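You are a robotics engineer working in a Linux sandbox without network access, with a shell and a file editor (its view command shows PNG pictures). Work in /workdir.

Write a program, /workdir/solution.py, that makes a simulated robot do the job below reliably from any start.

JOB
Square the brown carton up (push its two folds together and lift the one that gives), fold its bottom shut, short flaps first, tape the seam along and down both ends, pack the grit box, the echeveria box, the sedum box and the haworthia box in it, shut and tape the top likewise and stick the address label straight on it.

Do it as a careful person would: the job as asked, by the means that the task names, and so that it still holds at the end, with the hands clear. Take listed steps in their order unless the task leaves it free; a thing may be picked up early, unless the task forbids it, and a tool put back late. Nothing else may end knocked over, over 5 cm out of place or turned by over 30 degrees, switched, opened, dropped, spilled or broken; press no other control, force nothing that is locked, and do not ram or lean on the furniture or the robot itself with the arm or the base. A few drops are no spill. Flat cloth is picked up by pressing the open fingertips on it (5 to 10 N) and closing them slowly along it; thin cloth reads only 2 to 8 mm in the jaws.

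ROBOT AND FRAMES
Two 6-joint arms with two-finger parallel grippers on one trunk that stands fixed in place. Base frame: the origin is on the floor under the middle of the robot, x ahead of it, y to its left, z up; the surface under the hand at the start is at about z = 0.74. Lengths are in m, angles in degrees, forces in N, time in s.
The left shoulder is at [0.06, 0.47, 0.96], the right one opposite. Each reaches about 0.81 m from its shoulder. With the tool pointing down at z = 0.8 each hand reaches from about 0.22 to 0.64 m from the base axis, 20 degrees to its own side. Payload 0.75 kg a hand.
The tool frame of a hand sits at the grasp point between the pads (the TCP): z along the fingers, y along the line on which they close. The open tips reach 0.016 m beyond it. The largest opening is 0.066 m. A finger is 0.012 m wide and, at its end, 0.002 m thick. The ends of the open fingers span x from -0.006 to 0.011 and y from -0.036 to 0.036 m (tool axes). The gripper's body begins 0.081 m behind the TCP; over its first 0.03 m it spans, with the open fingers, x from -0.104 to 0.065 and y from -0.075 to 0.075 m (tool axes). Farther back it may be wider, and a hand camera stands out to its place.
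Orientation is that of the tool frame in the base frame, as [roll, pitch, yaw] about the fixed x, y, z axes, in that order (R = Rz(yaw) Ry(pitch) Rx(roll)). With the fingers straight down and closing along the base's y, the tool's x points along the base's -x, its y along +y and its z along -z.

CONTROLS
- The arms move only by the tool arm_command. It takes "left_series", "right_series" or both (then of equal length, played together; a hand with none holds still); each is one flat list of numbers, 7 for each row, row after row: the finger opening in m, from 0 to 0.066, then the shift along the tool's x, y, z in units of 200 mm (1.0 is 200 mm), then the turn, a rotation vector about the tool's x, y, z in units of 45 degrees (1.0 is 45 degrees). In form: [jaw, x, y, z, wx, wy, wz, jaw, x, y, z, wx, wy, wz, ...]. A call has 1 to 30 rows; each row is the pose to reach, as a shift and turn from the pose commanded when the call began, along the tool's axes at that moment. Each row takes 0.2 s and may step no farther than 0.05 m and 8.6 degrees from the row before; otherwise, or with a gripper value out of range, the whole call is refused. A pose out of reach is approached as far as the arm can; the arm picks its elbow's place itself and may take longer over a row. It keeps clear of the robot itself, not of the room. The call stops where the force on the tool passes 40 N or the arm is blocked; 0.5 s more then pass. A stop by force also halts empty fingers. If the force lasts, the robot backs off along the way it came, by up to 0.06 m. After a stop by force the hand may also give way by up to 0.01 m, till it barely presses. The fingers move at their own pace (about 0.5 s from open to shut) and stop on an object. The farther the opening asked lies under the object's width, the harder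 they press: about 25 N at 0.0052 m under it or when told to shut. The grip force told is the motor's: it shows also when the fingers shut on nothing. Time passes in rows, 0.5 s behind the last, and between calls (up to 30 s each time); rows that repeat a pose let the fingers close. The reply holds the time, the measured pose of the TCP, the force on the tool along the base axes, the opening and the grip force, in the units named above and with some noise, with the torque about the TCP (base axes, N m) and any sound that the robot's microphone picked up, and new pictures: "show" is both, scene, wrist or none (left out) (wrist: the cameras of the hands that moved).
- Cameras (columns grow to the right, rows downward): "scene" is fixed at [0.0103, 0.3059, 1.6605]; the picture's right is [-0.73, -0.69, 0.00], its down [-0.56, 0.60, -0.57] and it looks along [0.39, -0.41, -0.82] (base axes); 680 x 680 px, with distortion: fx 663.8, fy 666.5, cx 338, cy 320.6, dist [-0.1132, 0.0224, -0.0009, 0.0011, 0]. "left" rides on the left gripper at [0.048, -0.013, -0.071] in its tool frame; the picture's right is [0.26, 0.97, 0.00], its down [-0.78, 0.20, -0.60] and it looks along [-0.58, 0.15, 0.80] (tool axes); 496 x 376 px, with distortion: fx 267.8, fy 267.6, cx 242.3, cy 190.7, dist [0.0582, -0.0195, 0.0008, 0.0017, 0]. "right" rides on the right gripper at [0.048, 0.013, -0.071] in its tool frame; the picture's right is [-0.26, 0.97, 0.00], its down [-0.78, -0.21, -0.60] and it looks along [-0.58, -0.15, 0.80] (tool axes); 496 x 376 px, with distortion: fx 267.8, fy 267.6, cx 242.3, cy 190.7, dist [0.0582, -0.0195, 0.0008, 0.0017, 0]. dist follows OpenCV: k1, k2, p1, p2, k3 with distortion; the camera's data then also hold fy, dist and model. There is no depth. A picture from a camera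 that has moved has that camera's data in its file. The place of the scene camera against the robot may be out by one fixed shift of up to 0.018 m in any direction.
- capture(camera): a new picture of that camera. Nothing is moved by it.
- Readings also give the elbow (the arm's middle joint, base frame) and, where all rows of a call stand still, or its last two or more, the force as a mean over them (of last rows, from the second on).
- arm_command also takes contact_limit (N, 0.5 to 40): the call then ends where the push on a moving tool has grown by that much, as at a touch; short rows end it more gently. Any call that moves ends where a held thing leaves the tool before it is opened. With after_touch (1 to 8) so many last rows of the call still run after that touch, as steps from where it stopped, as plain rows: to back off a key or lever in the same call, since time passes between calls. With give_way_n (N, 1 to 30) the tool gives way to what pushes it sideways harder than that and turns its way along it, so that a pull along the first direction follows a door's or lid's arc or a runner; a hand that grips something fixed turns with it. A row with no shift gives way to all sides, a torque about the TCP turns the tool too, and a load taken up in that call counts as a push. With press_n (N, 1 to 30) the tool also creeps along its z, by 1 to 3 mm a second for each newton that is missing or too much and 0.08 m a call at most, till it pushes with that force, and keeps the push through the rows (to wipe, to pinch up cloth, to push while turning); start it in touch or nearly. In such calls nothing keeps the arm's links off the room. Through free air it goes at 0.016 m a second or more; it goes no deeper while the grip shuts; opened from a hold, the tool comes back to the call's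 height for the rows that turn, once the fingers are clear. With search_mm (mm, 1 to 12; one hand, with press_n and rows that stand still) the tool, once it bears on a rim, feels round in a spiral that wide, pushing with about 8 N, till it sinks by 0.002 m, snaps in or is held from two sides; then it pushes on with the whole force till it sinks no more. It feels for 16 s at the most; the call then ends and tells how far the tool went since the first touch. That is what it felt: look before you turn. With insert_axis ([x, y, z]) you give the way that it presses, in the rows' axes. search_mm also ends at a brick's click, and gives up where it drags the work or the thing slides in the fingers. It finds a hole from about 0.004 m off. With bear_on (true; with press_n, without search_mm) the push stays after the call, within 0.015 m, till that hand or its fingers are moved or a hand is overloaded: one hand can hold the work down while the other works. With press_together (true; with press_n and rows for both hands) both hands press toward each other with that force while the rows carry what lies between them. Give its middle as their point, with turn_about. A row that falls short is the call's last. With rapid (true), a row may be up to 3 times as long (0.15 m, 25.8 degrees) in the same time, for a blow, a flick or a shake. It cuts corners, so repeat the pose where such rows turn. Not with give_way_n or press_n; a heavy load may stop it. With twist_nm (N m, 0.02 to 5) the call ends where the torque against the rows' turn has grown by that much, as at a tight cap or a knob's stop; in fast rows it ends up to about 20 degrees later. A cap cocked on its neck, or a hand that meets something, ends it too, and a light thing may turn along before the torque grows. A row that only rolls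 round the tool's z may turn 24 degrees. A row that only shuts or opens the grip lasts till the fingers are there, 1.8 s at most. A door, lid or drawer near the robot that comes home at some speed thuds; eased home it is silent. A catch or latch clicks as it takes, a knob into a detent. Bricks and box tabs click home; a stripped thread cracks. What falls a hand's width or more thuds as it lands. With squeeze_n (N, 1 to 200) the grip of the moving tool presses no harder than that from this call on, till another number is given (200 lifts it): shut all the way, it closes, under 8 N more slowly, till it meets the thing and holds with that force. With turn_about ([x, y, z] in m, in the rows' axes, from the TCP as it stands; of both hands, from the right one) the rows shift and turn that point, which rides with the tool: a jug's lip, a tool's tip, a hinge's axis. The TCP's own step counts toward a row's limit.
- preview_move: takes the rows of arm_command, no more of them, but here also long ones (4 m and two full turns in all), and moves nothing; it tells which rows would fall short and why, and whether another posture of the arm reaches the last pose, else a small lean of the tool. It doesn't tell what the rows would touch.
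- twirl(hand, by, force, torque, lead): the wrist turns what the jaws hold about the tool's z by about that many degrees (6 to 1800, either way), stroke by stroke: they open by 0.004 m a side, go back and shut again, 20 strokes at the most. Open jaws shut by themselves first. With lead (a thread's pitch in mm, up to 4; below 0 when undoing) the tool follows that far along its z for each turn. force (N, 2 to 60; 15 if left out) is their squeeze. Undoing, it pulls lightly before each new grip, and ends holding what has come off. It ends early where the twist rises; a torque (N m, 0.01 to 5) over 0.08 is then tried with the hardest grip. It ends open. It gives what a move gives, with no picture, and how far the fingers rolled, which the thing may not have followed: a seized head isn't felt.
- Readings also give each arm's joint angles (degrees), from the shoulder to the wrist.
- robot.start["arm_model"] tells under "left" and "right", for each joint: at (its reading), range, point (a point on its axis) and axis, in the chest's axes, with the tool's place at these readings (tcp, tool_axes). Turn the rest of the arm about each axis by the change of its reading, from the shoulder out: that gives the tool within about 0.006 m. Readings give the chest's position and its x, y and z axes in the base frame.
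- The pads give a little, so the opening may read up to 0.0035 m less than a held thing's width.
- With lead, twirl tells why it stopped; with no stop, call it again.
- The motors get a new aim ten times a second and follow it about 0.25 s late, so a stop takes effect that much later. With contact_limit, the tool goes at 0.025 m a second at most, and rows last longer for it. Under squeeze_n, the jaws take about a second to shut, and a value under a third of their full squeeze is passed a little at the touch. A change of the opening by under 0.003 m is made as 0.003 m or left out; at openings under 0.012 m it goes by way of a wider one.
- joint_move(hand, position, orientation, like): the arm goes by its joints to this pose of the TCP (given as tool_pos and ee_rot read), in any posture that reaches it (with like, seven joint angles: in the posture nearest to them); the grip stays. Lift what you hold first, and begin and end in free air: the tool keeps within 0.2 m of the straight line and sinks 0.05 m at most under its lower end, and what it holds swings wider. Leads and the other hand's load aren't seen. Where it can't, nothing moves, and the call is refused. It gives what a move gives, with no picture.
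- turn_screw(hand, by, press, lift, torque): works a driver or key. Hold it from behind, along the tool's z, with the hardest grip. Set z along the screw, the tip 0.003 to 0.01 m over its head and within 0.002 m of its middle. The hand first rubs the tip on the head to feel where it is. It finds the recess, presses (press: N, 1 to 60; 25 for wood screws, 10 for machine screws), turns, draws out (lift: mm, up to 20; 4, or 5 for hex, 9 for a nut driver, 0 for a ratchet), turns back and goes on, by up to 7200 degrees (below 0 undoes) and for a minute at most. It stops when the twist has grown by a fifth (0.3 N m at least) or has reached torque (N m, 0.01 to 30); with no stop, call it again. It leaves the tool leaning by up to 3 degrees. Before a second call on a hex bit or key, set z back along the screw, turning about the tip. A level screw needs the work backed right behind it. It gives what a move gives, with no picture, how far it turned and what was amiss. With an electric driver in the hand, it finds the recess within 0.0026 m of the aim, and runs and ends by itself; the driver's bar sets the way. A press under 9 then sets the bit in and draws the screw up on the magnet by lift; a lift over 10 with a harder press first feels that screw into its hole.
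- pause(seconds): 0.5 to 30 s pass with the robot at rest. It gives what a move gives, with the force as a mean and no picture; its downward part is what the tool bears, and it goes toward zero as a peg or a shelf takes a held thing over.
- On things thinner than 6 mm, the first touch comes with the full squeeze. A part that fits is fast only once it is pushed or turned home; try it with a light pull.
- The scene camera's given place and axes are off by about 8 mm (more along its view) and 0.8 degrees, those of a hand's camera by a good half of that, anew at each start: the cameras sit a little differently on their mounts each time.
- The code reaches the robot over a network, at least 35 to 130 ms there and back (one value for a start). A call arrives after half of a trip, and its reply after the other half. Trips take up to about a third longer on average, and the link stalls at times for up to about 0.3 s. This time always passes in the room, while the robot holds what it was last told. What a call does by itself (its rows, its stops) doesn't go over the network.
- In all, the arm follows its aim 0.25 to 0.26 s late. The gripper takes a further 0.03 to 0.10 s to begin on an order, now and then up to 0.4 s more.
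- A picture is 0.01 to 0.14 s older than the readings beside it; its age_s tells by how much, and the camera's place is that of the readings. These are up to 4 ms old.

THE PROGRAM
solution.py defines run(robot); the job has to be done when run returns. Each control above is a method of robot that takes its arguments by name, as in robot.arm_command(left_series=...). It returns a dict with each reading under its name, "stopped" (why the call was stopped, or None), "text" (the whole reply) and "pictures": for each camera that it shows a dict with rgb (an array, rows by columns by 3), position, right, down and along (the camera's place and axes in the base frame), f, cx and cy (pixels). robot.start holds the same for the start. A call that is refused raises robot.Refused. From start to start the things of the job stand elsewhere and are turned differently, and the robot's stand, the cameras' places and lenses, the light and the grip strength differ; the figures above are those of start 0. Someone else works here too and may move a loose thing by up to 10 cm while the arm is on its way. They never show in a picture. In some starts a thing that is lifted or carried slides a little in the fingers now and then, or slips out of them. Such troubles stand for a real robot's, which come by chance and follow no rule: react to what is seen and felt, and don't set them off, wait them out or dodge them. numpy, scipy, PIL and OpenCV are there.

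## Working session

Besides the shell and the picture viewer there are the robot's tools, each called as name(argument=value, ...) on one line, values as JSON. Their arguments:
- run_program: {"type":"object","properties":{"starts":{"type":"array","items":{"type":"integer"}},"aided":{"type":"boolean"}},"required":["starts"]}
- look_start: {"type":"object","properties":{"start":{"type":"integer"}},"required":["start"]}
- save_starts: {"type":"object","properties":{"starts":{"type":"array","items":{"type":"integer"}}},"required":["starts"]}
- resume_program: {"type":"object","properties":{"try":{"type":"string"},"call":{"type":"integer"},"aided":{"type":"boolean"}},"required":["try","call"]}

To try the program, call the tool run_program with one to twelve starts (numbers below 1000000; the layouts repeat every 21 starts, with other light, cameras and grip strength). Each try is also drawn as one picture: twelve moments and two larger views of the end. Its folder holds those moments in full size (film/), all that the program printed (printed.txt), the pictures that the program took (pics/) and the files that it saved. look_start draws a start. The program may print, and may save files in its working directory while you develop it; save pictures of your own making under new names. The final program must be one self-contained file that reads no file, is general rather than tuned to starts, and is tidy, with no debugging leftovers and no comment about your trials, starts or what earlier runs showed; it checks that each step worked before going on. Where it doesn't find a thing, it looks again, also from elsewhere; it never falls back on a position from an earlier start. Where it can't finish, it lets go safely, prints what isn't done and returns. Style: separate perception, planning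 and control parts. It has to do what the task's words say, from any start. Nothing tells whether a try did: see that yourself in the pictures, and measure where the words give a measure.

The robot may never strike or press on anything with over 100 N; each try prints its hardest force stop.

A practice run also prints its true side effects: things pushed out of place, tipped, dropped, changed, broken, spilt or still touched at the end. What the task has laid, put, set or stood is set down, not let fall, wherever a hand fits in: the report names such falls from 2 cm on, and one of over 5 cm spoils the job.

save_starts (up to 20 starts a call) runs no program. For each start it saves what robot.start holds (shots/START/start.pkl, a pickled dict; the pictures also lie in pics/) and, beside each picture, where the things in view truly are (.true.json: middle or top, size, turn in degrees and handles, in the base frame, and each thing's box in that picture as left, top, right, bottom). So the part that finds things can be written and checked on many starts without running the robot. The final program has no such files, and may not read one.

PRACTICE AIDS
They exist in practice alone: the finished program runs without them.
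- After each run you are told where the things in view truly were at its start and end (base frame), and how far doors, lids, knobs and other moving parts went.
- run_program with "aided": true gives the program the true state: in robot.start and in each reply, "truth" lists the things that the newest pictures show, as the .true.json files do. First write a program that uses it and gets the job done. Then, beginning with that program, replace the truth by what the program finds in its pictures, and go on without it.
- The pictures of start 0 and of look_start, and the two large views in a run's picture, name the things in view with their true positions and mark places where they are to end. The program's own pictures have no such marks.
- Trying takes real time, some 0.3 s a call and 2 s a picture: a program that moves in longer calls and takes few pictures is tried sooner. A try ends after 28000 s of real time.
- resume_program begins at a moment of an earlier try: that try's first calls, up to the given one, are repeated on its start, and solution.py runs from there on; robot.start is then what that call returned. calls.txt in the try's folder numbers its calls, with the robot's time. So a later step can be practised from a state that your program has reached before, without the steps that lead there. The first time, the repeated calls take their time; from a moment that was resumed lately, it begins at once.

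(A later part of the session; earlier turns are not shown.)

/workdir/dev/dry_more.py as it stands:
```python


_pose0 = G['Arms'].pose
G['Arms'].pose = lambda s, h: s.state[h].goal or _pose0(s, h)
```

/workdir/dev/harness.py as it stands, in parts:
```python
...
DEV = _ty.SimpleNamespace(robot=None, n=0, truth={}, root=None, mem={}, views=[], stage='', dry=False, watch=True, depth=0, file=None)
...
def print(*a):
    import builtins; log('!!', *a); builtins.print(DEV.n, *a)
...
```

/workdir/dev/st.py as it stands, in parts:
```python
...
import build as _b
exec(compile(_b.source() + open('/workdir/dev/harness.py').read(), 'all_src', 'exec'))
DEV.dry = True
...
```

run_program(starts=[0,2,3,6,8,13], aided=true)

```text
start 0: the program crashed; ended at 0 s after 0 calls; force stops 0; side effects: none; picture: runs/071_start0/film.png
truly, at the start (base frame, m): brown carton middle [0.417, -0.146, 0.742], turned -58.0 degrees; grit box middle [0.447, 0.252, 0.756], turned 59.0 degrees; brown carton inside top [0.381, -0.168, 0.818], turned -58.0 degrees; echeveria box middle [0.401, 0.087, 0.76], turned -27.0 degrees; sedum box middle [0.332, 0.283, 0.76], turned 104.0 degrees; haworthia box middle [0.531, 0.116, 0.76], turned -84.0 degrees; address label middle [0.637, 0.081, 0.815], turned -108.0 degrees; brown carton left bottom flap middle [0.328, -0.159, 0.748], turned to 0.0 degrees (shut 90.0, open 0.0); brown carton front bottom flap middle [0.344, -0.191, 0.742], turned to 0.0 degrees (shut 90.0, open 0.0); brown carton left wall middle [0.399, -0.116, 0.748], turned to 2.0 degrees (shut 90.0, open 0.0); brown carton left top flap middle [0.469, -0.072, 0.748], turned to 0.0 degrees (shut 90.0, open 0.0); brown carton front top flap middle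 [0.491, -0.1, 0.742], turned to 0.0 degrees (shut 90.0, open 0.0); brown carton back bottom flap middle [0.422, -0.318, 0.751], turned to 0.0 degrees (shut 90.0, open 0.0); brown carton back wall middle [0.496, -0.273, 0.751], turned to 178.0 degrees (shut 90.0, open 0.0); brown carton back top flap middle [0.569, -0.228, 0.751], turned to 0.0 degrees (shut 90.0, open 0.0); label feeder middle [0.668, 0.07, 0.777], turned -108.0 degrees
truly, at the end (base frame, m): brown carton middle [0.417, -0.146, 0.742], turned -58.0 degrees; grit box middle [0.447, 0.252, 0.756], turned 59.0 degrees; brown carton inside top [0.381, -0.168, 0.818], turned -58.0 degrees; echeveria box middle [0.401, 0.087, 0.76], turned -27.0 degrees; sedum box middle [0.332, 0.283, 0.76], turned 104.0 degrees; haworthia box middle [0.531, 0.116, 0.76], turned -84.0 degrees; address label middle [0.637, 0.081, 0.815], turned -108.0 degrees; brown carton left bottom flap middle [0.328, -0.159, 0.748], turned to 0.0 degrees (shut 90.0, open 0.0); brown carton front bottom flap middle [0.344, -0.191, 0.742], turned to 0.0 degrees (shut 90.0, open 0.0); brown carton left wall middle [0.399, -0.116, 0.748], turned to 2.0 degrees (shut 90.0, open 0.0); brown carton left top flap middle [0.469, -0.072, 0.748], turned to 0.0 degrees (shut 90.0, open 0.0); brown carton front top flap middle [0.491, -0.1, 0.742], turned to 0.0 degrees (shut 90.0, open 0.0); brown carton back bottom flap middle [0.422, -0.318, 0.751], turned to 0.0 degrees (shut 90.0, open 0.0); brown carton back wall middle [0.496, -0.273, 0.751], turned to 178.0 degrees (shut 90.0, open 0.0); brown carton back top flap middle [0.569, -0.228, 0.751], turned to 0.0 degrees (shut 90.0, open 0.0); label feeder middle [0.668, 0.07, 0.777], turned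 -108.0 degrees
truly, parts that move: brown carton left bottom flap turns from 90 (shut) to 0 (open) degrees: 0 at the start, 0 to 0 on the way, 0 at the end; brown carton front bottom flap turns from 90 (shut) to 0 (open) degrees: 0 at the start, 0 to 0 on the way, 0 at the end; brown carton left wall turns from 90 (shut) to 0 (open) degrees: 2 at the start, 2 to 2 on the way, 2 at the end; brown carton left top flap turns from 90 (shut) to 0 (open) degrees: 0 at the start, 0 to 0 on the way, 0 at the end; brown carton front top flap turns from 90 (shut) to 0 (open) degrees: 0 at the start, 0 to 0 on the way, 0 at the end; brown carton back bottom flap turns from 90 (shut) to 0 (open) degrees: 0 at the start, 0 to 0 on the way, 0 at the end; brown carton back wall turns from 90 (shut) to 0 (open) degrees: 178 at the start, 178 to 178 on the way, 178 at the end; brown carton back top flap turns from 90 (shut) to 0 (open) degrees: 0 at the start, 0 to 0 on the way, 0 at the end
Traceback (most recent call last):
  File "solution.py", line 2727, in run
    try: trial(robot)
         ~~~~~^^^^^^^
  File "solution.py", line 2768, in trial
    DEV.tries = 3; flow(dev_new(robot))
                   ~~~~^^^^^^^^^^^^^^^^
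  File "solution.py", line 2743, in flow
    DEV.stage = what; DEV.mem['step'] = k; log('==', k, what, 't=%.0f' % j.arms.reading['time'])
                                           ~~~^^^^^^^^^^^^^^^^^^^^^^^^^^^^^^^^^^^^^^^^^^^^^^^^^^
  File "solution.py", line 2623, in log
    print(DEV.n, *a, file=DEV.file)
    ~~~~~^^^^^^^^^^^^^^^^^^^^^^^^^^
TypeError: print() got an unexpected keyword argument 'file'

During handling of the above exception, another exception occurred:

Traceback (most recent call last):
  File "solution.py", line 2730, in run
    log(_tb.format_exc()); print('FAILED in', DEV.stage, repr(e)[:150])
    ~~~^^^^^^^^^^^^^^^^^^
  File "solution.py", line 2623, in log
    print(DEV.n, *a, file=DEV.file)
    ~~~~~^^^^^^^^^^^^^^^^^^^^^^^^^^
TypeError: print() got an unexpected keyword argument 'file'

During handling of the above exception, another exception occurred:

Traceback (most recent call last):
  File "solution.py", line 2733, in run
    dev_save(); print('end at call', DEV.n, 'real %.0f s' % (_time.time() - t))
                ~~~~~^^^^^^^^^^^^^^^^^^^^^^^^^^^^^^^^^^^^^^^^^^^^^^^^^^^^^^^^^^
  File "solution.py", line 2740, in print
    import builtins; log('!!', *a); builtins.print(DEV.n, *a)
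                     ~~~^^^^^^^^^^
  File "solution.py", line 2623, in log
    print(DEV.n, *a, file=DEV.file)
    ~~~~~^^^^^^^^^^^^^^^^^^^^^^^^^^
TypeError: print() got an unexpected keyword argument 'file'

start 2: the program crashed; ended at 0 s after 0 calls; force stops 0; side effects: none; picture: runs/071_start2/film.png
truly, at the start (base frame, m): grit box middle [0.572, 0.273, 0.756], turned -1.0 degrees; brown carton inside top [0.409, -0.055, 0.818], turned -82.0 degrees; echeveria box middle [0.447, 0.158, 0.76], turned 149.0 degrees; sedum box middle [0.429, 0.274, 0.76], turned 9.0 degrees; haworthia box middle [0.57, 0.145, 0.76], turned -144.0 degrees; address label middle [0.673, 0.179, 0.815], turned -77.0 degrees; brown carton front bottom flap middle [0.366, -0.061, 0.742], turned to 0.0 degrees (shut 90.0, open 0.0); brown carton left bottom flap middle [0.364, -0.026, 0.748], turned to 0.0 degrees (shut 90.0, open 0.0); brown carton back bottom flap middle [0.387, -0.21, 0.751], turned to 0.0 degrees (shut 90.0, open 0.0); brown carton left wall middle [0.446, -0.014, 0.748], turned to 2.0 degrees (shut 90.0, open 0.0); brown carton right bottom flap middle [0.396, -0.244, 0.744], turned to -0.0 degrees (shut 90.0, open 0.0); brown carton back wall middle [0.473, -0.197, 0.751], turned to 178.0 degrees (shut 90.0, open 0.0); brown carton right wall middle [0.478, -0.232, 0.744], turned to 2.0 degrees (shut 90.0, open 0.0); brown carton left top flap middle [0.527, -0.002, 0.748], turned to 0.0 degrees (shut 90.0, open 0.0); brown carton front top flap middle [0.536, -0.036, 0.742], turned to 0.0 degrees (shut 90.0, open 0.0); brown carton back top flap middle [0.558, -0.184, 0.751], turned to 0.0 degrees (shut 90.0, open 0.0)
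truly, at the end (base frame, m): grit box middle [0.572, 0.273, 0.756], turned -1.0 degrees; brown carton inside top [0.409, -0.055, 0.818], turned -82.0 degrees; echeveria box middle [0.447, 0.158, 0.76], turned 149.0 degrees; sedum box middle [0.429, 0.274, 0.76], turned 9.0 degrees; haworthia box middle [0.57, 0.145, 0.76], turned -144.0 degrees; address label middle [0.673, 0.179, 0.815], turned -77.0 degrees; brown carton front bottom flap middle [0.366, -0.061, 0.742], turned to 0.0 degrees (shut 90.0, open 0.0); brown carton left bottom flap middle [0.364, -0.026, 0.748], turned to 0.0 degrees (shut 90.0, open 0.0); brown carton back bottom flap middle [0.387, -0.21, 0.751], turned to 0.0 degrees (shut 90.0, open 0.0); brown carton left wall middle [0.446, -0.014, 0.748], turned to 2.0 degrees (shut 90.0, open 0.0); brown carton right bottom flap middle [0.396, -0.244, 0.744], turned to -0.0 degrees (shut 90.0, open 0.0); brown carton back wall middle [0.473, -0.197, 0.751], turned to 178.0 degrees (shut 90.0, open 0.0); brown carton right wall middle [0.478, -0.232, 0.744], turned to 2.0 degrees (shut 90.0, open 0.0); brown carton left top flap middle [0.527, -0.002, 0.748], turned to 0.0 degrees (shut 90.0, open 0.0); brown carton front top flap middle [0.536, -0.036, 0.742], turned to 0.0 degrees (shut 90.0, open 0.0); brown carton back top flap middle [0.558, -0.184, 0.751], turned to 0.0 degrees (shut 90.0, open 0.0)
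truly, parts that move: brown carton front bottom flap turns from 90 (shut) to 0 (open) degrees: 0 at the start, 0 to 0 on the way, 0 at the end; brown carton left bottom flap turns from 90 (shut) to 0 (open) degrees: 0 at the start, 0 to 0 on the way, 0 at the end; brown carton back bottom flap turns from 90 (shut) to 0 (open) degrees: 0 at the start, 0 to 0 on the way, 0 at the end; brown carton left wall turns from 90 (shut) to 0 (open) degrees: 2 at the start, 2 to 2 on the way, 2 at the end; brown carton right bottom flap turns from 90 (shut) to 0 (open) degrees: -0 at the start, -0 to -0 on the way, -0 at the end; brown carton back wall turns from 90 (shut) to 0 (open) degrees: 178 at the start, 178 to 178 on the way, 178 at the end; brown carton right wall turns from 90 (shut) to 0 (open) degrees: 2 at the start, 2 to 2 on the way, 2 at the end; brown carton left top flap turns from 90 (shut) to 0 (open) degrees: 0 at the start, 0 to 0 on the way, 0 at the end
Traceback (most recent call last):
  File "solution.py", line 2727, in run
    try: trial(robot)
         ~~~~~^^^^^^^
  File "solution.py", line 2768, in trial
    DEV.tries = 3; flow(dev_new(robot))
                   ~~~~^^^^^^^^^^^^^^^^
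  File "solution.py", line 2743, in flow
    DEV.stage = what; DEV.mem['step'] = k; log('==', k, what, 't=%.0f' % j.arms.reading['time'])
                                           ~~~^^^^^^^^^^^^^^^^^^^^^^^^^^^^^^^^^^^^^^^^^^^^^^^^^^
  File "solution.py", line 2623, in log
    print(DEV.n, *a, file=DEV.file)
    ~~~~~^^^^^^^^^^^^^^^^^^^^^^^^^^
TypeError: print() got an unexpected keyword argument 'file'

During handling of the above exception, another exception occurred:

Traceback (most recent call last):
  File "solution.py", line 2730, in run
    log(_tb.format_exc()); print('FAILED in', DEV.stage, repr(e)[:150])
    ~~~^^^^^^^^^^^^^^^^^^
  File "solution.py", line 2623, in log
    print(DEV.n, *a, file=DEV.file)
    ~~~~~^^^^^^^^^^^^^^^^^^^^^^^^^^
TypeError: print() got an unexpected keyword argument 'file'

During handling of the above exception, another exception occurred:

Traceback (most recent call last):
  File "solution.py", line 2733, in run
    dev_save(); print('end at call', DEV.n, 'real %.0f s' % (_time.time() - t))
                ~~~~~^^^^^^^^^^^^^^^^^^^^^^^^^^^^^^^^^^^^^^^^^^^^^^^^^^^^^^^^^^
  File "solution.py", line 2740, in print
    import builtins; log('!!', *a); builtins.print(DEV.n, *a)
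                     ~~~^^^^^^^^^^
  File "solution.py", line 2623, in log
    print(DEV.n, *a, file=DEV.file)
    ~~~~~^^^^^^^^^^^^^^^^^^^^^^^^^^
TypeError: print() got an unexpected keyword argument 'file'

start 3: the program crashed; ended at 0 s after 0 calls; force stops 0; side effects: none; picture: runs/071_start3/film.png
truly, at the start (base frame, m): brown carton middle [0.447, -0.096, 0.742], turned -65.0 degrees; grit box middle [0.429, 0.358, 0.756], turned 17.0 degrees; brown carton inside top [0.409, -0.114, 0.818], turned -65.0 degrees; echeveria box middle [0.357, 0.162, 0.76], turned -179.0 degrees; sedum box middle [0.387, 0.26, 0.76], turned -179.0 degrees; haworthia box middle [0.491, 0.144, 0.76], turned -26.0 degrees; address label middle [0.607, 0.055, 0.815], turned -91.0 degrees; brown carton left bottom flap middle [0.357, -0.099, 0.748], turned to 0.0 degrees (shut 90.0, open 0.0); brown carton left wall middle [0.432, -0.064, 0.748], turned to 2.0 degrees (shut 90.0, open 0.0); brown carton front bottom flap middle [0.369, -0.133, 0.742], turned to 0.0 degrees (shut 90.0, open 0.0); brown carton left top flap middle [0.506, -0.029, 0.748], turned to 0.0 degrees (shut 90.0, open 0.0); brown carton front top flap middle [0.525, -0.059, 0.742], turned to 0.0 degrees (shut 90.0, open 0.0); brown carton back bottom flap middle [0.433, -0.268, 0.751], turned to 0.0 degrees (shut 90.0, open 0.0); brown carton back wall middle [0.511, -0.231, 0.751], turned to 178.0 degrees (shut 90.0, open 0.0); brown carton back top flap middle [0.589, -0.194, 0.751], turned to 0.0 degrees (shut 90.0, open 0.0); label feeder middle [0.64, 0.055, 0.777], turned -91.0 degrees
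truly, at the end (base frame, m): brown carton middle [0.447, -0.096, 0.742], turned -65.0 degrees; grit box middle [0.429, 0.358, 0.756], turned 17.0 degrees; brown carton inside top [0.409, -0.114, 0.818], turned -65.0 degrees; echeveria box middle [0.357, 0.162, 0.76], turned -179.0 degrees; sedum box middle [0.387, 0.26, 0.76], turned -179.0 degrees; haworthia box middle [0.491, 0.144, 0.76], turned -26.0 degrees; address label middle [0.607, 0.055, 0.815], turned -91.0 degrees; brown carton left bottom flap middle [0.357, -0.099, 0.748], turned to 0.0 degrees (shut 90.0, open 0.0); brown carton left wall middle [0.432, -0.064, 0.748], turned to 2.0 degrees (shut 90.0, open 0.0); brown carton front bottom flap middle [0.369, -0.133, 0.742], turned to 0.0 degrees (shut 90.0, open 0.0); brown carton left top flap middle [0.506, -0.029, 0.748], turned to 0.0 degrees (shut 90.0, open 0.0); brown carton front top flap middle [0.525, -0.059, 0.742], turned to 0.0 degrees (shut 90.0, open 0.0); brown carton back bottom flap middle [0.433, -0.268, 0.751], turned to 0.0 degrees (shut 90.0, open 0.0); brown carton back wall middle [0.511, -0.231, 0.751], turned to 178.0 degrees (shut 90.0, open 0.0); brown carton back top flap middle [0.589, -0.194, 0.751], turned to 0.0 degrees (shut 90.0, open 0.0); label feeder middle [0.64, 0.055, 0.777], turned -91.0 degrees
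truly, parts that move: brown carton left bottom flap turns from 90 (shut) to 0 (open) degrees: 0 at the start, 0 to 0 on the way, 0 at the end; brown carton left wall turns from 90 (shut) to 0 (open) degrees: 2 at the start, 2 to 2 on the way, 2 at the end; brown carton front bottom flap turns from 90 (shut) to 0 (open) degrees: 0 at the start, 0 to 0 on the way, 0 at the end; brown carton left top flap turns from 90 (shut) to 0 (open) degrees: 0 at the start, 0 to 0 on the way, 0 at the end; brown carton front top flap turns from 90 (shut) to 0 (open) degrees: 0 at the start, 0 to 0 on the way, 0 at the end; brown carton back bottom flap turns from 90 (shut) to 0 (open) degrees: 0 at the start, 0 to 0 on the way, 0 at the end; brown carton back wall turns from 90 (shut) to 0 (open) degrees: 178 at the start, 178 to 178 on the way, 178 at the end; brown carton back top flap turns from 90 (shut) to 0 (open) degrees: 0 at the start, 0 to 0 on the way, 0 at the end
Traceback (most recent call last):
  File "solution.py", line 2727, in run
    try: trial(robot)
         ~~~~~^^^^^^^
  File "solution.py", line 2768, in trial
    DEV.tries = 3; flow(dev_new(robot))
                   ~~~~^^^^^^^^^^^^^^^^
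  File "solution.py", line 2743, in flow
    DEV.stage = what; DEV.mem['step'] = k; log('==', k, what, 't=%.0f' % j.arms.reading['time'])
                                           ~~~^^^^^^^^^^^^^^^^^^^^^^^^^^^^^^^^^^^^^^^^^^^^^^^^^^
  File "solution.py", line 2623, in log
    print(DEV.n, *a, file=DEV.file)
    ~~~~~^^^^^^^^^^^^^^^^^^^^^^^^^^
TypeError: print() got an unexpected keyword argument 'file'

During handling of the above exception, another exception occurred:

Traceback (most recent call last):
  File "solution.py", line 2730, in run
    log(_tb.format_exc()); print('FAILED in', DEV.stage, repr(e)[:150])
    ~~~^^^^^^^^^^^^^^^^^^
  File "solution.py", line 2623, in log
    print(DEV.n, *a, file=DEV.file)
    ~~~~~^^^^^^^^^^^^^^^^^^^^^^^^^^
TypeError: print() got an unexpected keyword argument 'file'

During handling of the above exception, another exception occurred:

Traceback (most recent call last):
  File "solution.py", line 2733, in run
    dev_save(); print('end at call', DEV.n, 'real %.0f s' % (_time.time() - t))
                ~~~~~^^^^^^^^^^^^^^^^^^^^^^^^^^^^^^^^^^^^^^^^^^^^^^^^^^^^^^^^^^
  File "solution.py", line 2740, in print
    import builtins; log('!!', *a); builtins.print(DEV.n, *a)
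                     ~~~^^^^^^^^^^
  File "solution.py", line 2623, in log
    print(DEV.n, *a, file=DEV.file)
    ~~~~~^^^^^^^^^^^^^^^^^^^^^^^^^^
TypeError: print() got an unexpected keyword argument 'file'

start 6: the program crashed; ended at 0 s after 0 calls; force stops 0; side effects: none; picture: runs/071_start6/film.png
truly, at the start (base frame, m): grit box middle [0.582, 0.19, 0.756], turned -86.0 degrees; brown carton inside top [0.444, -0.128, 0.818], turned -104.0 degrees; echeveria box middle [0.369, 0.156, 0.76], turned -20.0 degrees; sedum box middle [0.471, 0.264, 0.76], turned 117.0 degrees; haworthia box middle [0.503, 0.052, 0.76], turned 179.0 degrees; address label middle [0.662, 0.095, 0.815], turned -79.0 degrees; brown carton left bottom flap middle [0.414, -0.085, 0.748], turned to 0.0 degrees (shut 90.0, open 0.0); brown carton front bottom flap middle [0.401, -0.118, 0.742], turned to 0.0 degrees (shut 90.0, open 0.0); brown carton back bottom flap middle [0.365, -0.263, 0.751], turned to 0.0 degrees (shut 90.0, open 0.0); brown carton left wall middle [0.494, -0.104, 0.748], turned to 2.0 degrees (shut 90.0, open 0.0); brown carton right bottom flap middle [0.361, -0.298, 0.744], turned to -0.0 degrees (shut 90.0, open 0.0); brown carton back wall middle [0.449, -0.284, 0.751], turned to 178.0 degrees (shut 90.0, open 0.0); brown carton right wall middle [0.441, -0.318, 0.744], turned to 2.0 degrees (shut 90.0, open 0.0); brown carton left top flap middle [0.574, -0.124, 0.748], turned to 0.0 degrees (shut 90.0, open 0.0); brown carton front top flap middle [0.569, -0.159, 0.742], turned to 0.0 degrees (shut 90.0, open 0.0)
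truly, at the end (base frame, m): grit box middle [0.582, 0.19, 0.756], turned -86.0 degrees; brown carton inside top [0.444, -0.128, 0.818], turned -104.0 degrees; echeveria box middle [0.369, 0.156, 0.76], turned -20.0 degrees; sedum box middle [0.471, 0.264, 0.76], turned 117.0 degrees; haworthia box middle [0.503, 0.052, 0.76], turned 179.0 degrees; address label middle [0.662, 0.095, 0.815], turned -79.0 degrees; brown carton left bottom flap middle [0.414, -0.085, 0.748], turned to 0.0 degrees (shut 90.0, open 0.0); brown carton front bottom flap middle [0.401, -0.118, 0.742], turned to 0.0 degrees (shut 90.0, open 0.0); brown carton back bottom flap middle [0.365, -0.263, 0.751], turned to 0.0 degrees (shut 90.0, open 0.0); brown carton left wall middle [0.494, -0.104, 0.748], turned to 2.0 degrees (shut 90.0, open 0.0); brown carton right bottom flap middle [0.361, -0.298, 0.744], turned to -0.0 degrees (shut 90.0, open 0.0); brown carton back wall middle [0.449, -0.284, 0.751], turned to 178.0 degrees (shut 90.0, open 0.0); brown carton right wall middle [0.441, -0.318, 0.744], turned to 2.0 degrees (shut 90.0, open 0.0); brown carton left top flap middle [0.574, -0.124, 0.748], turned to 0.0 degrees (shut 90.0, open 0.0); brown carton front top flap middle [0.569, -0.159, 0.742], turned to 0.0 degrees (shut 90.0, open 0.0)
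truly, parts that move: brown carton left bottom flap turns from 90 (shut) to 0 (open) degrees: 0 at the start, 0 to 0 on the way, 0 at the end; brown carton front bottom flap turns from 90 (shut) to 0 (open) degrees: 0 at the start, 0 to 0 on the way, 0 at the end; brown carton back bottom flap turns from 90 (shut) to 0 (open) degrees: 0 at the start, 0 to 0 on the way, 0 at the end; brown carton left wall turns from 90 (shut) to 0 (open) degrees: 2 at the start, 2 to 2 on the way, 2 at the end; brown carton right bottom flap turns from 90 (shut) to 0 (open) degrees: -0 at the start, -0 to -0 on the way, -0 at the end; brown carton back wall turns from 90 (shut) to 0 (open) degrees: 178 at the start, 178 to 178 on the way, 178 at the end; brown carton right wall turns from 90 (shut) to 0 (open) degrees: 2 at the start, 2 to 2 on the way, 2 at the end; brown carton left top flap turns from 90 (shut) to 0 (open) degrees: 0 at the start, 0 to 0 on the way, 0 at the end
Traceback (most recent call last):
  File "solution.py", line 2727, in run
    try: trial(robot)
         ~~~~~^^^^^^^
  File "solution.py", line 2768, in trial
    DEV.tries = 3; flow(dev_new(robot))
                   ~~~~^^^^^^^^^^^^^^^^
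  File "solution.py", line 2743, in flow
    DEV.stage = what; DEV.mem['step'] = k; log('==', k, what, 't=%.0f' % j.arms.reading['time'])
                                           ~~~^^^^^^^^^^^^^^^^^^^^^^^^^^^^^^^^^^^^^^^^^^^^^^^^^^
  File "solution.py", line 2623, in log
    print(DEV.n, *a, file=DEV.file)
    ~~~~~^^^^^^^^^^^^^^^^^^^^^^^^^^
TypeError: print() got an unexpected keyword argument 'file'

During handling of the above exception, another exception occurred:

Traceback (most recent call last):
  File "solution.py", line 2730, in run
    log(_tb.format_exc()); print('FAILED in', DEV.stage, repr(e)[:150])
    ~~~^^^^^^^^^^^^^^^^^^
  File "solution.py", line 2623, in log
    print(DEV.n, *a, file=DEV.file)
    ~~~~~^^^^^^^^^^^^^^^^^^^^^^^^^^
TypeError: print() got an unexpected keyword argument 'file'

During handling of the above exception, another exception occurred:

Traceback (most recent call last):
  File "solution.py", line 2733, in run
    dev_save(); print('end at call', DEV.n, 'real %.0f s' % (_time.time() - t))
                ~~~~~^^^^^^^^^^^^^^^^^^^^^^^^^^^^^^^^^^^^^^^^^^^^^^^^^^^^^^^^^^
  File "solution.py", line 2740, in print
    import builtins; log('!!', *a); builtins.print(DEV.n, *a)
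                     ~~~^^^^^^^^^^
  File "solution.py", line 2623, in log
    print(DEV.n, *a, file=DEV.file)
    ~~~~~^^^^^^^^^^^^^^^^^^^^^^^^^^
TypeError: print() got an unexpected keyword argument 'file'

start 8: the program crashed; ended at 0 s after 0 calls; force stops 0; side effects: none; picture: runs/071_start8/film.png
truly, at the start (base frame, m): brown carton middle [0.48, -0.105, 0.742], turned -90.0 degrees; grit box middle [0.548, 0.219, 0.756], turned 83.0 degrees; brown carton inside top [0.438, -0.105, 0.818], turned -90.0 degrees; echeveria box middle [0.349, 0.087, 0.76], turned -48.0 degrees; sedum box middle [0.379, 0.201, 0.76], turned -173.0 degrees; haworthia box middle [0.478, 0.089, 0.76], turned -103.0 degrees; address label middle [0.628, 0.12, 0.815], turned -90.0 degrees; brown carton left bottom flap middle [0.398, -0.07, 0.748], turned to 0.0 degrees (shut 90.0, open 0.0); brown carton front bottom flap middle [0.394, -0.105, 0.742], turned to 0.0 degrees (shut 90.0, open 0.0); brown carton back bottom flap middle [0.394, -0.255, 0.751], turned to 0.0 degrees (shut 90.0, open 0.0); brown carton left wall middle [0.48, -0.07, 0.748], turned to 2.0 degrees (shut 90.0, open 0.0); brown carton right bottom flap middle [0.397, -0.29, 0.744], turned to -0.0 degrees (shut 90.0, open 0.0); brown carton back wall middle [0.48, -0.255, 0.751], turned to 178.0 degrees (shut 90.0, open 0.0); brown carton right wall middle [0.48, -0.29, 0.744], turned to 2.0 degrees (shut 90.0, open 0.0); brown carton left top flap middle [0.562, -0.07, 0.748], turned to 0.0 degrees (shut 90.0, open 0.0); brown carton front top flap middle [0.566, -0.105, 0.742], turned to 0.0 degrees (shut 90.0, open 0.0)
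truly, at the end (base frame, m): brown carton middle [0.48, -0.105, 0.742], turned -90.0 degrees; grit box middle [0.548, 0.219, 0.756], turned 83.0 degrees; brown carton inside top [0.438, -0.105, 0.818], turned -90.0 degrees; echeveria box middle [0.349, 0.087, 0.76], turned -48.0 degrees; sedum box middle [0.379, 0.201, 0.76], turned -173.0 degrees; haworthia box middle [0.478, 0.089, 0.76], turned -103.0 degrees; address label middle [0.628, 0.12, 0.815], turned -90.0 degrees; brown carton left bottom flap middle [0.398, -0.07, 0.748], turned to 0.0 degrees (shut 90.0, open 0.0); brown carton front bottom flap middle [0.394, -0.105, 0.742], turned to 0.0 degrees (shut 90.0, open 0.0); brown carton back bottom flap middle [0.394, -0.255, 0.751], turned to 0.0 degrees (shut 90.0, open 0.0); brown carton left wall middle [0.48, -0.07, 0.748], turned to 2.0 degrees (shut 90.0, open 0.0); brown carton right bottom flap middle [0.397, -0.29, 0.744], turned to -0.0 degrees (shut 90.0, open 0.0); brown carton back wall middle [0.48, -0.255, 0.751], turned to 178.0 degrees (shut 90.0, open 0.0); brown carton right wall middle [0.48, -0.29, 0.744], turned to 2.0 degrees (shut 90.0, open 0.0); brown carton left top flap middle [0.562, -0.07, 0.748], turned to 0.0 degrees (shut 90.0, open 0.0); brown carton front top flap middle [0.566, -0.105, 0.742], turned to 0.0 degrees (shut 90.0, open 0.0)
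truly, parts that move: brown carton left bottom flap turns from 90 (shut) to 0 (open) degrees: 0 at the start, 0 to 0 on the way, 0 at the end; brown carton front bottom flap turns from 90 (shut) to 0 (open) degrees: 0 at the start, 0 to 0 on the way, 0 at the end; brown carton back bottom flap turns from 90 (shut) to 0 (open) degrees: 0 at the start, 0 to 0 on the way, 0 at the end; brown carton left wall turns from 90 (shut) to 0 (open) degrees: 2 at the start, 2 to 2 on the way, 2 at the end; brown carton right bottom flap turns from 90 (shut) to 0 (open) degrees: -0 at the start, -0 to -0 on the way, -0 at the end; brown carton back wall turns from 90 (shut) to 0 (open) degrees: 178 at the start, 178 to 178 on the way, 178 at the end; brown carton right wall turns from 90 (shut) to 0 (open) degrees: 2 at the start, 2 to 2 on the way, 2 at the end; brown carton left top flap turns from 90 (shut) to 0 (open) degrees: 0 at the start, 0 to 0 on the way, 0 at the end
Traceback (most recent call last):
  File "solution.py", line 2727, in run
    try: trial(robot)
         ~~~~~^^^^^^^
  File "solution.py", line 2768, in trial
    DEV.tries = 3; flow(dev_new(robot))
                   ~~~~^^^^^^^^^^^^^^^^
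  File "solution.py", line 2743, in flow
    DEV.stage = what; DEV.mem['step'] = k; log('==', k, what, 't=%.0f' % j.arms.reading['time'])
                                           ~~~^^^^^^^^^^^^^^^^^^^^^^^^^^^^^^^^^^^^^^^^^^^^^^^^^^
  File "solution.py", line 2623, in log
    print(DEV.n, *a, file=DEV.file)
    ~~~~~^^^^^^^^^^^^^^^^^^^^^^^^^^
TypeError: print() got an unexpected keyword argument 'file'

During handling of the above exception, another exception occurred:

Traceback (most recent call last):
  File "solution.py", line 2730, in run
    log(_tb.format_exc()); print('FAILED in', DEV.stage, repr(e)[:150])
    ~~~^^^^^^^^^^^^^^^^^^
  File "solution.py", line 2623, in log
    print(DEV.n, *a, file=DEV.file)
    ~~~~~^^^^^^^^^^^^^^^^^^^^^^^^^^
TypeError: print() got an unexpected keyword argument 'file'

During handling of the above exception, another exception occurred:

Traceback (most recent call last):
  File "solution.py", line 2733, in run
    dev_save(); print('end at call', DEV.n, 'real %.0f s' % (_time.time() - t))
                ~~~~~^^^^^^^^^^^^^^^^^^^^^^^^^^^^^^^^^^^^^^^^^^^^^^^^^^^^^^^^^^
  File "solution.py", line 2740, in print
    import builtins; log('!!', *a); builtins.print(DEV.n, *a)
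                     ~~~^^^^^^^^^^
  File "solution.py", line 2623, in log
    print(DEV.n, *a, file=DEV.file)
    ~~~~~^^^^^^^^^^^^^^^^^^^^^^^^^^
TypeError: print() got an unexpected keyword argument 'file'

start 13: the program crashed; ended at 0 s after 0 calls; force stops 0; side effects: none; picture: runs/071_start13/film.png
truly, at the start (base frame, m): brown carton middle [0.43, -0.155, 0.742], turned -90.0 degrees; grit box middle [0.615, -0.047, 0.756], turned 151.0 degrees; brown carton inside top [0.388, -0.155, 0.818], turned -90.0 degrees; echeveria box middle [0.28, 0.183, 0.76], turned 100.0 degrees; sedum box middle [0.469, 0.041, 0.76], turned 115.0 degrees; haworthia box middle [0.427, 0.211, 0.76], turned -160.0 degrees; address label middle [0.578, 0.07, 0.815], turned -90.0 degrees; brown carton left bottom flap middle [0.348, -0.12, 0.748], turned to 0.0 degrees (shut 90.0, open 0.0); brown carton front bottom flap middle [0.344, -0.155, 0.742], turned to 0.0 degrees (shut 90.0, open 0.0); brown carton left wall middle [0.43, -0.12, 0.748], turned to 2.0 degrees (shut 90.0, open 0.0); brown carton left top flap middle [0.512, -0.12, 0.748], turned to 0.0 degrees (shut 90.0, open 0.0); brown carton back bottom flap middle [0.344, -0.305, 0.751], turned to 0.0 degrees (shut 90.0, open 0.0); brown carton front top flap middle [0.516, -0.155, 0.742], turned to 0.0 degrees (shut 90.0, open 0.0); brown carton back wall middle [0.43, -0.305, 0.751], turned to 178.0 degrees (shut 90.0, open 0.0); brown carton right bottom flap middle [0.347, -0.34, 0.744], turned to -0.0 degrees (shut 90.0, open 0.0); brown carton right wall middle [0.43, -0.34, 0.744], turned to 2.0 degrees (shut 90.0, open 0.0)
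truly, at the end (base frame, m): brown carton middle [0.43, -0.155, 0.742], turned -90.0 degrees; grit box middle [0.615, -0.047, 0.756], turned 151.0 degrees; brown carton inside top [0.388, -0.155, 0.818], turned -90.0 degrees; echeveria box middle [0.28, 0.183, 0.76], turned 100.0 degrees; sedum box middle [0.469, 0.041, 0.76], turned 115.0 degrees; haworthia box middle [0.427, 0.211, 0.76], turned -160.0 degrees; address label middle [0.578, 0.07, 0.815], turned -90.0 degrees; brown carton left bottom flap middle [0.348, -0.12, 0.748], turned to 0.0 degrees (shut 90.0, open 0.0); brown carton front bottom flap middle [0.344, -0.155, 0.742], turned to 0.0 degrees (shut 90.0, open 0.0); brown carton left wall middle [0.43, -0.12, 0.748], turned to 2.0 degrees (shut 90.0, open 0.0); brown carton left top flap middle [0.512, -0.12, 0.748], turned to 0.0 degrees (shut 90.0, open 0.0); brown carton back bottom flap middle [0.344, -0.305, 0.751], turned to 0.0 degrees (shut 90.0, open 0.0); brown carton front top flap middle [0.516, -0.155, 0.742], turned to 0.0 degrees (shut 90.0, open 0.0); brown carton back wall middle [0.43, -0.305, 0.751], turned to 178.0 degrees (shut 90.0, open 0.0); brown carton right bottom flap middle [0.347, -0.34, 0.744], turned to -0.0 degrees (shut 90.0, open 0.0); brown carton right wall middle [0.43, -0.34, 0.744], turned to 2.0 degrees (shut 90.0, open 0.0)
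truly, parts that move: brown carton left bottom flap turns from 90 (shut) to 0 (open) degrees: 0 at the start, 0 to 0 on the way, 0 at the end; brown carton front bottom flap turns from 90 (shut) to 0 (open) degrees: 0 at the start, 0 to 0 on the way, 0 at the end; brown carton left wall turns from 90 (shut) to 0 (open) degrees: 2 at the start, 2 to 2 on the way, 2 at the end; brown carton left top flap turns from 90 (shut) to 0 (open) degrees: 0 at the start, 0 to 0 on the way, 0 at the end; brown carton back bottom flap turns from 90 (shut) to 0 (open) degrees: 0 at the start, 0 to 0 on the way, 0 at the end; brown carton front top flap turns from 90 (shut) to 0 (open) degrees: 0 at the start, 0 to 0 on the way, 0 at the end; brown carton back wall turns from 90 (shut) to 0 (open) degrees: 178 at the start, 178 to 178 on the way, 178 at the end; brown carton right bottom flap turns from 90 (shut) to 0 (open) degrees: -0 at the start, -0 to -0 on the way, -0 at the end
Traceback (most recent call last):
  File "solution.py", line 2727, in run
    try: trial(robot)
         ~~~~~^^^^^^^
  File "solution.py", line 2768, in trial
    DEV.tries = 3; flow(dev_new(robot))
                   ~~~~^^^^^^^^^^^^^^^^
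  File "solution.py", line 2743, in flow
    DEV.stage = what; DEV.mem['step'] = k; log('==', k, what, 't=%.0f' % j.arms.reading['time'])
                                           ~~~^^^^^^^^^^^^^^^^^^^^^^^^^^^^^^^^^^^^^^^^^^^^^^^^^^
  File "solution.py", line 2623, in log
    print(DEV.n, *a, file=DEV.file)
    ~~~~~^^^^^^^^^^^^^^^^^^^^^^^^^^
TypeError: print() got an unexpected keyword argument 'file'

During handling of the above exception, another exception occurred:

Traceback (most recent call last):
  File "solution.py", line 2730, in run
    log(_tb.format_exc()); print('FAILED in', DEV.stage, repr(e)[:150])
    ~~~^^^^^^^^^^^^^^^^^^
  File "solution.py", line 2623, in log
    print(DEV.n, *a, file=DEV.file)
    ~~~~~^^^^^^^^^^^^^^^^^^^^^^^^^^
TypeError: print() got an unexpected keyword argument 'file'

During handling of the above exception, another exception occurred:

Traceback (most recent call last):
  File "solution.py", line 2733, in run
    dev_save(); print('end at call', DEV.n, 'real %.0f s' % (_time.time() - t))
                ~~~~~^^^^^^^^^^^^^^^^^^^^^^^^^^^^^^^^^^^^^^^^^^^^^^^^^^^^^^^^^^
  File "solution.py", line 2740, in print
    import builtins; log('!!', *a); builtins.print(DEV.n, *a)
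                     ~~~^^^^^^^^^^
  File "solution.py", line 2623, in log
    print(DEV.n, *a, file=DEV.file)
    ~~~~~^^^^^^^^^^^^^^^^^^^^^^^^^^
TypeError: print() got an unexpected keyword argument 'file'
```

```bash
cd /workdir && python3 - <<'E'
s=open('dev/harness.py').read()
s=s.replace("    print(DEV.n, *a, file=DEV.file)","    DEV.file.write(' '.join(map(str, (DEV.n,) + a)) + '\\n')")
open('dev/harness.py','w').write(s)
E
cat go; cat dev/dry.py 2>/dev/null | head -80; nproc; free -g
```

```text
#!/bin/sh
cd /workdir && python3 dev/build.py dev/harness.py tmp/e.py && python3 dev/dry.py $1 2>&1 | tail -${2:-8}
"""run solution.py against an ideal mock robot (catches errors and reach failures)"""
import sys; sys.path.insert(0, '/workdir/dev')
import runpy, os, sys, pickle, numpy as np, io, contextlib
from scipy.spatial.transform import Rotation
os.makedirs('/tmp/dry', exist_ok=True); os.chdir('/tmp/dry')
G = runpy.run_path('/workdir/solution.py'); G = G['run'].__globals__
START = pickle.load(open('/workdir/shots/13/start.pkl', 'rb'))
class Mock:
    class Refused(Exception): pass
    start = START; width = 0.021
    def arms(s):
        r = G['DEV'].root; return getattr(r, 'arms', r)
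    def out(s, h, p, R, jaw, near):
        q = G['inverse_near'](h, p, R, near)
        if q is None: print('   MOCK: out of reach', h, p); q = near
        return {h + '_tool_pos': list(p), h + '_ee_rot': list(Rotation.from_matrix(R).as_euler('xyz', True)), h + '_joint angles': list(np.insert(q, 2, 0)), h + '_grip_width': jaw or s.width}
    def arm_command(s, **k):
        r = {'stopped': None}; a = s.arms()
        if 'squeeze_n' in k: s.width = 0.0465 if k['squeeze_n'] < 100 else 0.021
        for h in ('left', 'right'):
            if h + '_series' in k:
                rows = np.reshape(k[h + '_series'], (-1, 7)); st = a.state[h].sent; q = a.read_joints(h); assert len(rows) <= 30
                for row in rows:
                    p, R = st.p + st.R @ row[1:4] * 0.2, st.R @ G['turned'](row[4:] * 45); o = s.out(h, p, R, row[0], q); q = np.delete(o[h + '_joint angles'], 2)
                r.update(o)
        s.check(r)
        return r
    def check(s, r):
        a = s.arms(); q = {h: np.delete(r.get(h + '_joint angles', a.reading[h + '_joint angles']), 2) + a.calibration.offsets(h) for h in ('left', 'right')}
        L, R = (G['body_spheres'](h, q[h], a.state[h].sent.jaw) for h in q); g = (G['cdist'](L[0], R[0]) - L[1][:, None] - R[1]).min()
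        if g < 0.03: print('   MOCK: arms %.0f mm apart after call' % (g * 1000), G['DEV'].n + 1)
    def joint_move(s, hand, position, orientation, like):
        return dict(s.out(hand, np.array(position), Rotation.from_euler('xyz', orientation, True).as_matrix(), s.arms().opening(hand), np.delete(like, 2)), stopped=None)
    def capture(s, camera): return {'pictures': START['pictures'], 'stopped': None}
    def pause(s, seconds): return {'stopped': None}
G['DEV'].dry = True; G['Calibration'].solve = G['Calibration'].balance = lambda *a: True
Block, vec = G['Block'], G['vec']
TH = {k: Block(*b) for k, b in pickle.load(open('/workdir/tmp/gauged.pkl', 'rb'))[int(sys.argv[1]) if sys.argv[1:] else 13].items()}
G['find_table'] = lambda v: Block(vec(0.6, -0.2, 0.24), np.eye(3), vec(0.7, 1.3, 1))
def find(s, name, views, reach=None): s.things.setdefault(name, TH[name]); return True
G['Scene'].find = find; G['Scene'].refit = lambda s, name, views: (s.things[name], 2); G['Scene'].update = lambda *a: None
G['find_carton'] = lambda v, c, *a, **k: (c, 2); G['find_held_gun'] = lambda v, t, h: (h, 2)
G['tape_share'] = G['box_share'] = lambda *a: 1; G['find_label'] = lambda v, p, h: (Block(vec(0, 0, 0), G['rz'](p[len(p) // 2][2]), G['LABEL']), 2); G['CardCover'].__init__ = lambda *a: None; G['CardCover'].score = lambda *a: 0
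exec(open('/workdir/dev/dry_more.py').read())
G['run'](Mock()); print('dry run ok, calls up to', G['DEV'].n)
2
               total        used        free      shared  buff/cache   available
Mem:               3           0           3           0           0           3
Swap:              0           0           0
```

```bash
cd /workdir && ./go 3 2 && python3 - <<'E'
import runpy, os
os.chdir('/tmp/dry')
G = runpy.run_path('/workdir/solution.py'); G = G['run'].__globals__
G['print']('hello', 3); G['log']('x'); print(open('log.txt').read())
E
```

```text
752 end at call 752 real 17 s
dry run ok, calls up to 752
0 hello 3
0 !! hello 3
0 x
```

run_program(starts=[0,3,8], aided=true)

```text
start 0: the program ran to its end; ended at 1045 s after 1061 calls; force stops 0; side effects: none; picture: runs/072_start0/film.png
truly, at the start (base frame, m): brown carton middle [0.417, -0.146, 0.742], turned -58.0 degrees; grit box middle [0.447, 0.252, 0.756], turned 59.0 degrees; brown carton inside top [0.381, -0.168, 0.818], turned -58.0 degrees; echeveria box middle [0.401, 0.087, 0.76], turned -27.0 degrees; sedum box middle [0.332, 0.283, 0.76], turned 104.0 degrees; haworthia box middle [0.531, 0.116, 0.76], turned -84.0 degrees; address label middle [0.637, 0.081, 0.815], turned -108.0 degrees; brown carton left bottom flap middle [0.328, -0.159, 0.748], turned to 0.0 degrees (shut 90.0, open 0.0); brown carton front bottom flap middle [0.344, -0.191, 0.742], turned to 0.0 degrees (shut 90.0, open 0.0); brown carton left wall middle [0.399, -0.116, 0.748], turned to 2.0 degrees (shut 90.0, open 0.0); brown carton left top flap middle [0.469, -0.072, 0.748], turned to 0.0 degrees (shut 90.0, open 0.0); brown carton front top flap middle [0.491, -0.1, 0.742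], turned to 0.0 degrees (shut 90.0, open 0.0); brown carton back bottom flap middle [0.422, -0.318, 0.751], turned to 0.0 degrees (shut 90.0, open 0.0); brown carton back wall middle [0.496, -0.273, 0.751], turned to 178.0 degrees (shut 90.0, open 0.0); brown carton back top flap middle [0.569, -0.228, 0.751], turned to 0.0 degrees (shut 90.0, open 0.0); label feeder middle [0.668, 0.07, 0.777], turned -108.0 degrees
truly, at the end (base frame, m): brown carton middle [0.418, -0.141, 0.742], turned -61.0 degrees; grit box middle [0.447, 0.252, 0.756], turned 59.0 degrees; brown carton inside top [0.381, -0.162, 0.818], turned -61.0 degrees; echeveria box middle [0.356, 0.169, 0.76], turned 0.0 degrees; sedum box middle [0.332, 0.283, 0.76], turned 104.0 degrees; haworthia box middle [0.531, 0.116, 0.76], turned -84.0 degrees; address label middle [0.637, 0.081, 0.815], turned -108.0 degrees; red tape gun middle [0.527, -0.518, 0.769], turned 22.0 degrees; brown carton back bottom flap middle [0.416, -0.314, 0.751], turned to 0.0 degrees (shut 90.0, open 0.0); brown carton back wall middle [0.491, -0.272, 0.751], turned to 178.0 degrees (shut 90.0, open 0.0)
truly, parts that move: brown carton left bottom flap turns from 90 (shut) to 0 (open) degrees: 0 at the start, 0 to 0 on the way, 0 at the end; brown carton front bottom flap turns from 90 (shut) to 0 (open) degrees: 0 at the start, 0 to 0 on the way, 0 at the end; brown carton left wall turns from 90 (shut) to 0 (open) degrees: 2 at the start, 2 to 2 on the way, 2 at the end; brown carton left top flap turns from 90 (shut) to 0 (open) degrees: 0 at the start, 0 to 0 on the way, 0 at the end; brown carton front top flap turns from 90 (shut) to 0 (open) degrees: 0 at the start, 0 to 0 on the way, 0 at the end; brown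 carton back bottom flap turns from 90 (shut) to 0 (open) degrees: 0 at the start, 0 to 0 on the way, 0 at the end; brown carton back wall turns from 90 (shut) to 0 (open) degrees: 178 at the start, 178 to 178 on the way, 178 at the end; brown carton back top flap turns from 90 (shut) to 0 (open) degrees: 0 at the start, 0 to 0 on the way, 0 at the end
431 Could not square the carton up: there is no room to square the carton.
744 Could not square the carton up: there is no room to square the carton.
1057 Could not square the carton up: there is no room to square the carton.
1061 GAVE UP at step 1
1061 end at call 1061 real 1115 s

start 3: the program ran to its end; ended at 701 s after 569 calls; force stops 0; side effects: none; picture: runs/072_start3/film.png
truly, at the start (base frame, m): brown carton middle [0.447, -0.096, 0.742], turned -65.0 degrees; grit box middle [0.429, 0.358, 0.756], turned 17.0 degrees; brown carton inside top [0.409, -0.114, 0.818], turned -65.0 degrees; echeveria box middle [0.357, 0.162, 0.76], turned -179.0 degrees; sedum box middle [0.387, 0.26, 0.76], turned -179.0 degrees; haworthia box middle [0.491, 0.144, 0.76], turned -26.0 degrees; address label middle [0.607, 0.055, 0.815], turned -91.0 degrees; brown carton left bottom flap middle [0.357, -0.099, 0.748], turned to 0.0 degrees (shut 90.0, open 0.0); brown carton left wall middle [0.432, -0.064, 0.748], turned to 2.0 degrees (shut 90.0, open 0.0); brown carton front bottom flap middle [0.369, -0.133, 0.742], turned to 0.0 degrees (shut 90.0, open 0.0); brown carton left top flap middle [0.506, -0.029, 0.748], turned to 0.0 degrees (shut 90.0, open 0.0); brown carton front top flap middle [0.525, -0.059, 0.742], turned to 0.0 degrees (shut 90.0, open 0.0); brown carton back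 bottom flap middle [0.433, -0.268, 0.751], turned to 0.0 degrees (shut 90.0, open 0.0); brown carton back wall middle [0.511, -0.231, 0.751], turned to 178.0 degrees (shut 90.0, open 0.0); brown carton back top flap middle [0.589, -0.194, 0.751], turned to 0.0 degrees (shut 90.0, open 0.0); label feeder middle [0.64, 0.055, 0.777], turned -91.0 degrees
truly, at the end (base frame, m): brown carton middle [0.351, -0.216, 0.864], turned -48.0 degrees; grit box middle [0.429, 0.358, 0.756], turned 17.0 degrees; brown carton inside top [0.408, -0.165, 0.906], turned -48.0 degrees; echeveria box middle [0.357, 0.163, 0.76], turned -178.0 degrees; sedum box middle [0.387, 0.26, 0.76], turned -179.0 degrees; haworthia box middle [0.478, 0.169, 0.76], turned 0.0 degrees; address label middle [0.607, 0.055, 0.815], turned -91.0 degrees; brown carton right bottom flap middle [0.454, -0.218, 0.908], turned to 90.0 degrees (shut 90.0, open 0.0); brown carton front bottom flap middle [0.379, -0.191, 0.912], turned to 90.3 degrees (shut 90.0, open 0.0); brown carton right wall middle [0.481, -0.246, 0.864], turned to 92.3 degrees (shut 90.0, open 0.0); red tape gun middle [0.506, -0.478, 0.769], turned 34.0 degrees; brown carton back bottom flap middle [0.432, -0.134, 0.912], turned to 90.3 degrees (shut 90.0, open 0.0); brown carton right top flap middle [0.48, -0.246, 0.782], turned to -0.0 degrees (shut 90.0, open 0.0); brown carton front top flap middle [0.351, -0.215, 0.778], turned to 1.6 degrees (shut 90.0, open 0.0); brown carton left bottom flap middle [0.358, -0.107, 0.908], turned to 90.0 degrees (shut 90.0, open 0.0)
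truly, parts that move: brown carton left bottom flap turns from 90 (shut) to 0 (open) degrees: 0 at the start, 0 to 132.1 on the way, 90 at the end; brown carton left wall turns from 90 (shut) to 0 (open) degrees: 2 at the start, 2 to 135 on the way, 92.3 at the end; brown carton front bottom flap turns from 90 (shut) to 0 (open) degrees: 0 at the start, -2.1 to 90.3 on the way, 90.3 at the end; brown carton left top flap turns from 90 (shut) to 0 (open) degrees: 0 at the start, 0 to 0 on the way, 0 at the end; brown carton front top flap turns from 90 (shut) to 0 (open) degrees: 0 at the start, 0 to 3.8 on the way, 1.6 at the end; brown carton back bottom flap turns from 90 (shut) to 0 (open) degrees: 0 at the start, -4.7 to 90.3 on the way, 90.3 at the end; brown carton back wall turns from 90 (shut) to 0 (open) degrees: 178 at the start, 45 to 178 on the way, 87.7 at the end; brown carton back top flap turns from 90 (shut) to 0 (open) degrees: 0 at the start, -1.6 to 0.7 on the way, -0.5 at the end
516 Could not shut and tape the bottom: the tape does not run down the right end.
538 Could not shut and tape the bottom: the flaps do not lie flat.
562 Could not shut and tape the bottom: the flaps do not lie flat.
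569 GAVE UP at step 4
569 end at call 569 real 854 s

start 8: the program ran to its end; ended at 1262 s after 960 calls; force stops 0; side effects: none; picture: runs/072_start8/film.png
truly, at the start (base frame, m): brown carton middle [0.48, -0.105, 0.742], turned -90.0 degrees; grit box middle [0.548, 0.219, 0.756], turned 83.0 degrees; brown carton inside top [0.438, -0.105, 0.818], turned -90.0 degrees; echeveria box middle [0.349, 0.087, 0.76], turned -48.0 degrees; sedum box middle [0.379, 0.201, 0.76], turned -173.0 degrees; haworthia box middle [0.478, 0.089, 0.76], turned -103.0 degrees; address label middle [0.628, 0.12, 0.815], turned -90.0 degrees; brown carton left bottom flap middle [0.398, -0.07, 0.748], turned to 0.0 degrees (shut 90.0, open 0.0); brown carton front bottom flap middle [0.394, -0.105, 0.742], turned to 0.0 degrees (shut 90.0, open 0.0); brown carton back bottom flap middle [0.394, -0.255, 0.751], turned to 0.0 degrees (shut 90.0, open 0.0); brown carton left wall middle [0.48, -0.07, 0.748], turned to 2.0 degrees (shut 90.0, open 0.0); brown carton right bottom flap middle [0.397, -0.29, 0.744], turned to -0.0 degrees (shut 90.0, open 0.0); brown carton back wall middle [0.48, -0.255, 0.751], turned to 178.0 degrees (shut 90.0, open 0.0); brown carton right wall middle [0.48, -0.29, 0.744], turned to 2.0 degrees (shut 90.0, open 0.0); brown carton left top flap middle [0.562, -0.07, 0.748], turned to 0.0 degrees (shut 90.0, open 0.0); brown carton front top flap middle [0.566, -0.105, 0.742], turned to 0.0 degrees (shut 90.0, open 0.0)
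truly, at the end (base frame, m): brown carton middle [0.463, -0.104, 0.79], turned -51.0 degrees; grit box middle [0.548, 0.219, 0.756], turned 83.0 degrees; address label middle [0.628, 0.12, 0.815], turned -90.0 degrees; brown carton right top flap middle [0.471, -0.237, 0.872], turned to -0.0 degrees (shut 90.0, open 0.0); brown carton back top flap middle [0.319, -0.21, 0.867], turned to -41.3 degrees (shut 90.0, open 0.0); red tape gun middle [0.534, -0.504, 0.769], turned 8.0 degrees; brown carton right wall middle [0.471, -0.237, 0.79], turned to 92.3 degrees (shut 90.0, open 0.0); brown carton back wall middle [0.339, -0.195, 0.79], turned to 87.7 degrees (shut 90.0, open 0.0)
truly, parts that move: brown carton left bottom flap turns from 90 (shut) to 0 (open) degrees: 0 at the start, 0 to 131.6 on the way, 89.9 at the end; brown carton front bottom flap turns from 90 (shut) to 0 (open) degrees: 0 at the start, -0.6 to 90.3 on the way, 90.1 at the end; brown carton back bottom flap turns from 90 (shut) to 0 (open) degrees: 0 at the start, -3.2 to 90.3 on the way, 90.2 at the end; brown carton left wall turns from 90 (shut) to 0 (open) degrees: 2 at the start, 2 to 135 on the way, 92.3 at the end; brown carton right bottom flap turns from 90 (shut) to 0 (open) degrees: -0 at the start, -0 to 129.9 on the way, 89.9 at the end; brown carton back wall turns from 90 (shut) to 0 (open) degrees: 178 at the start, 45 to 178 on the way, 87.7 at the end; brown carton right wall turns from 90 (shut) to 0 (open) degrees: 2 at the start, 2 to 135 on the way, 92.3 at the end; brown carton left top flap turns from 90 (shut) to 0 (open) degrees: 0 at the start, 0 to 0 on the way, 0 at the end
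300 Could not square the carton up: the flat carton does not open.
567 Could not shut and tape the bottom: the tape does not run down the left end.
670 Could not shut and tape the bottom: the tape does not run down the right end.
858 Could not spread the top flaps: a long flap still stands up.
908 Could not spread the top flaps: a long flap still stands up.
957 Could not spread the top flaps: a long flap still stands up.
960 GAVE UP at step 6
960 end at call 960 real 1496 s
```

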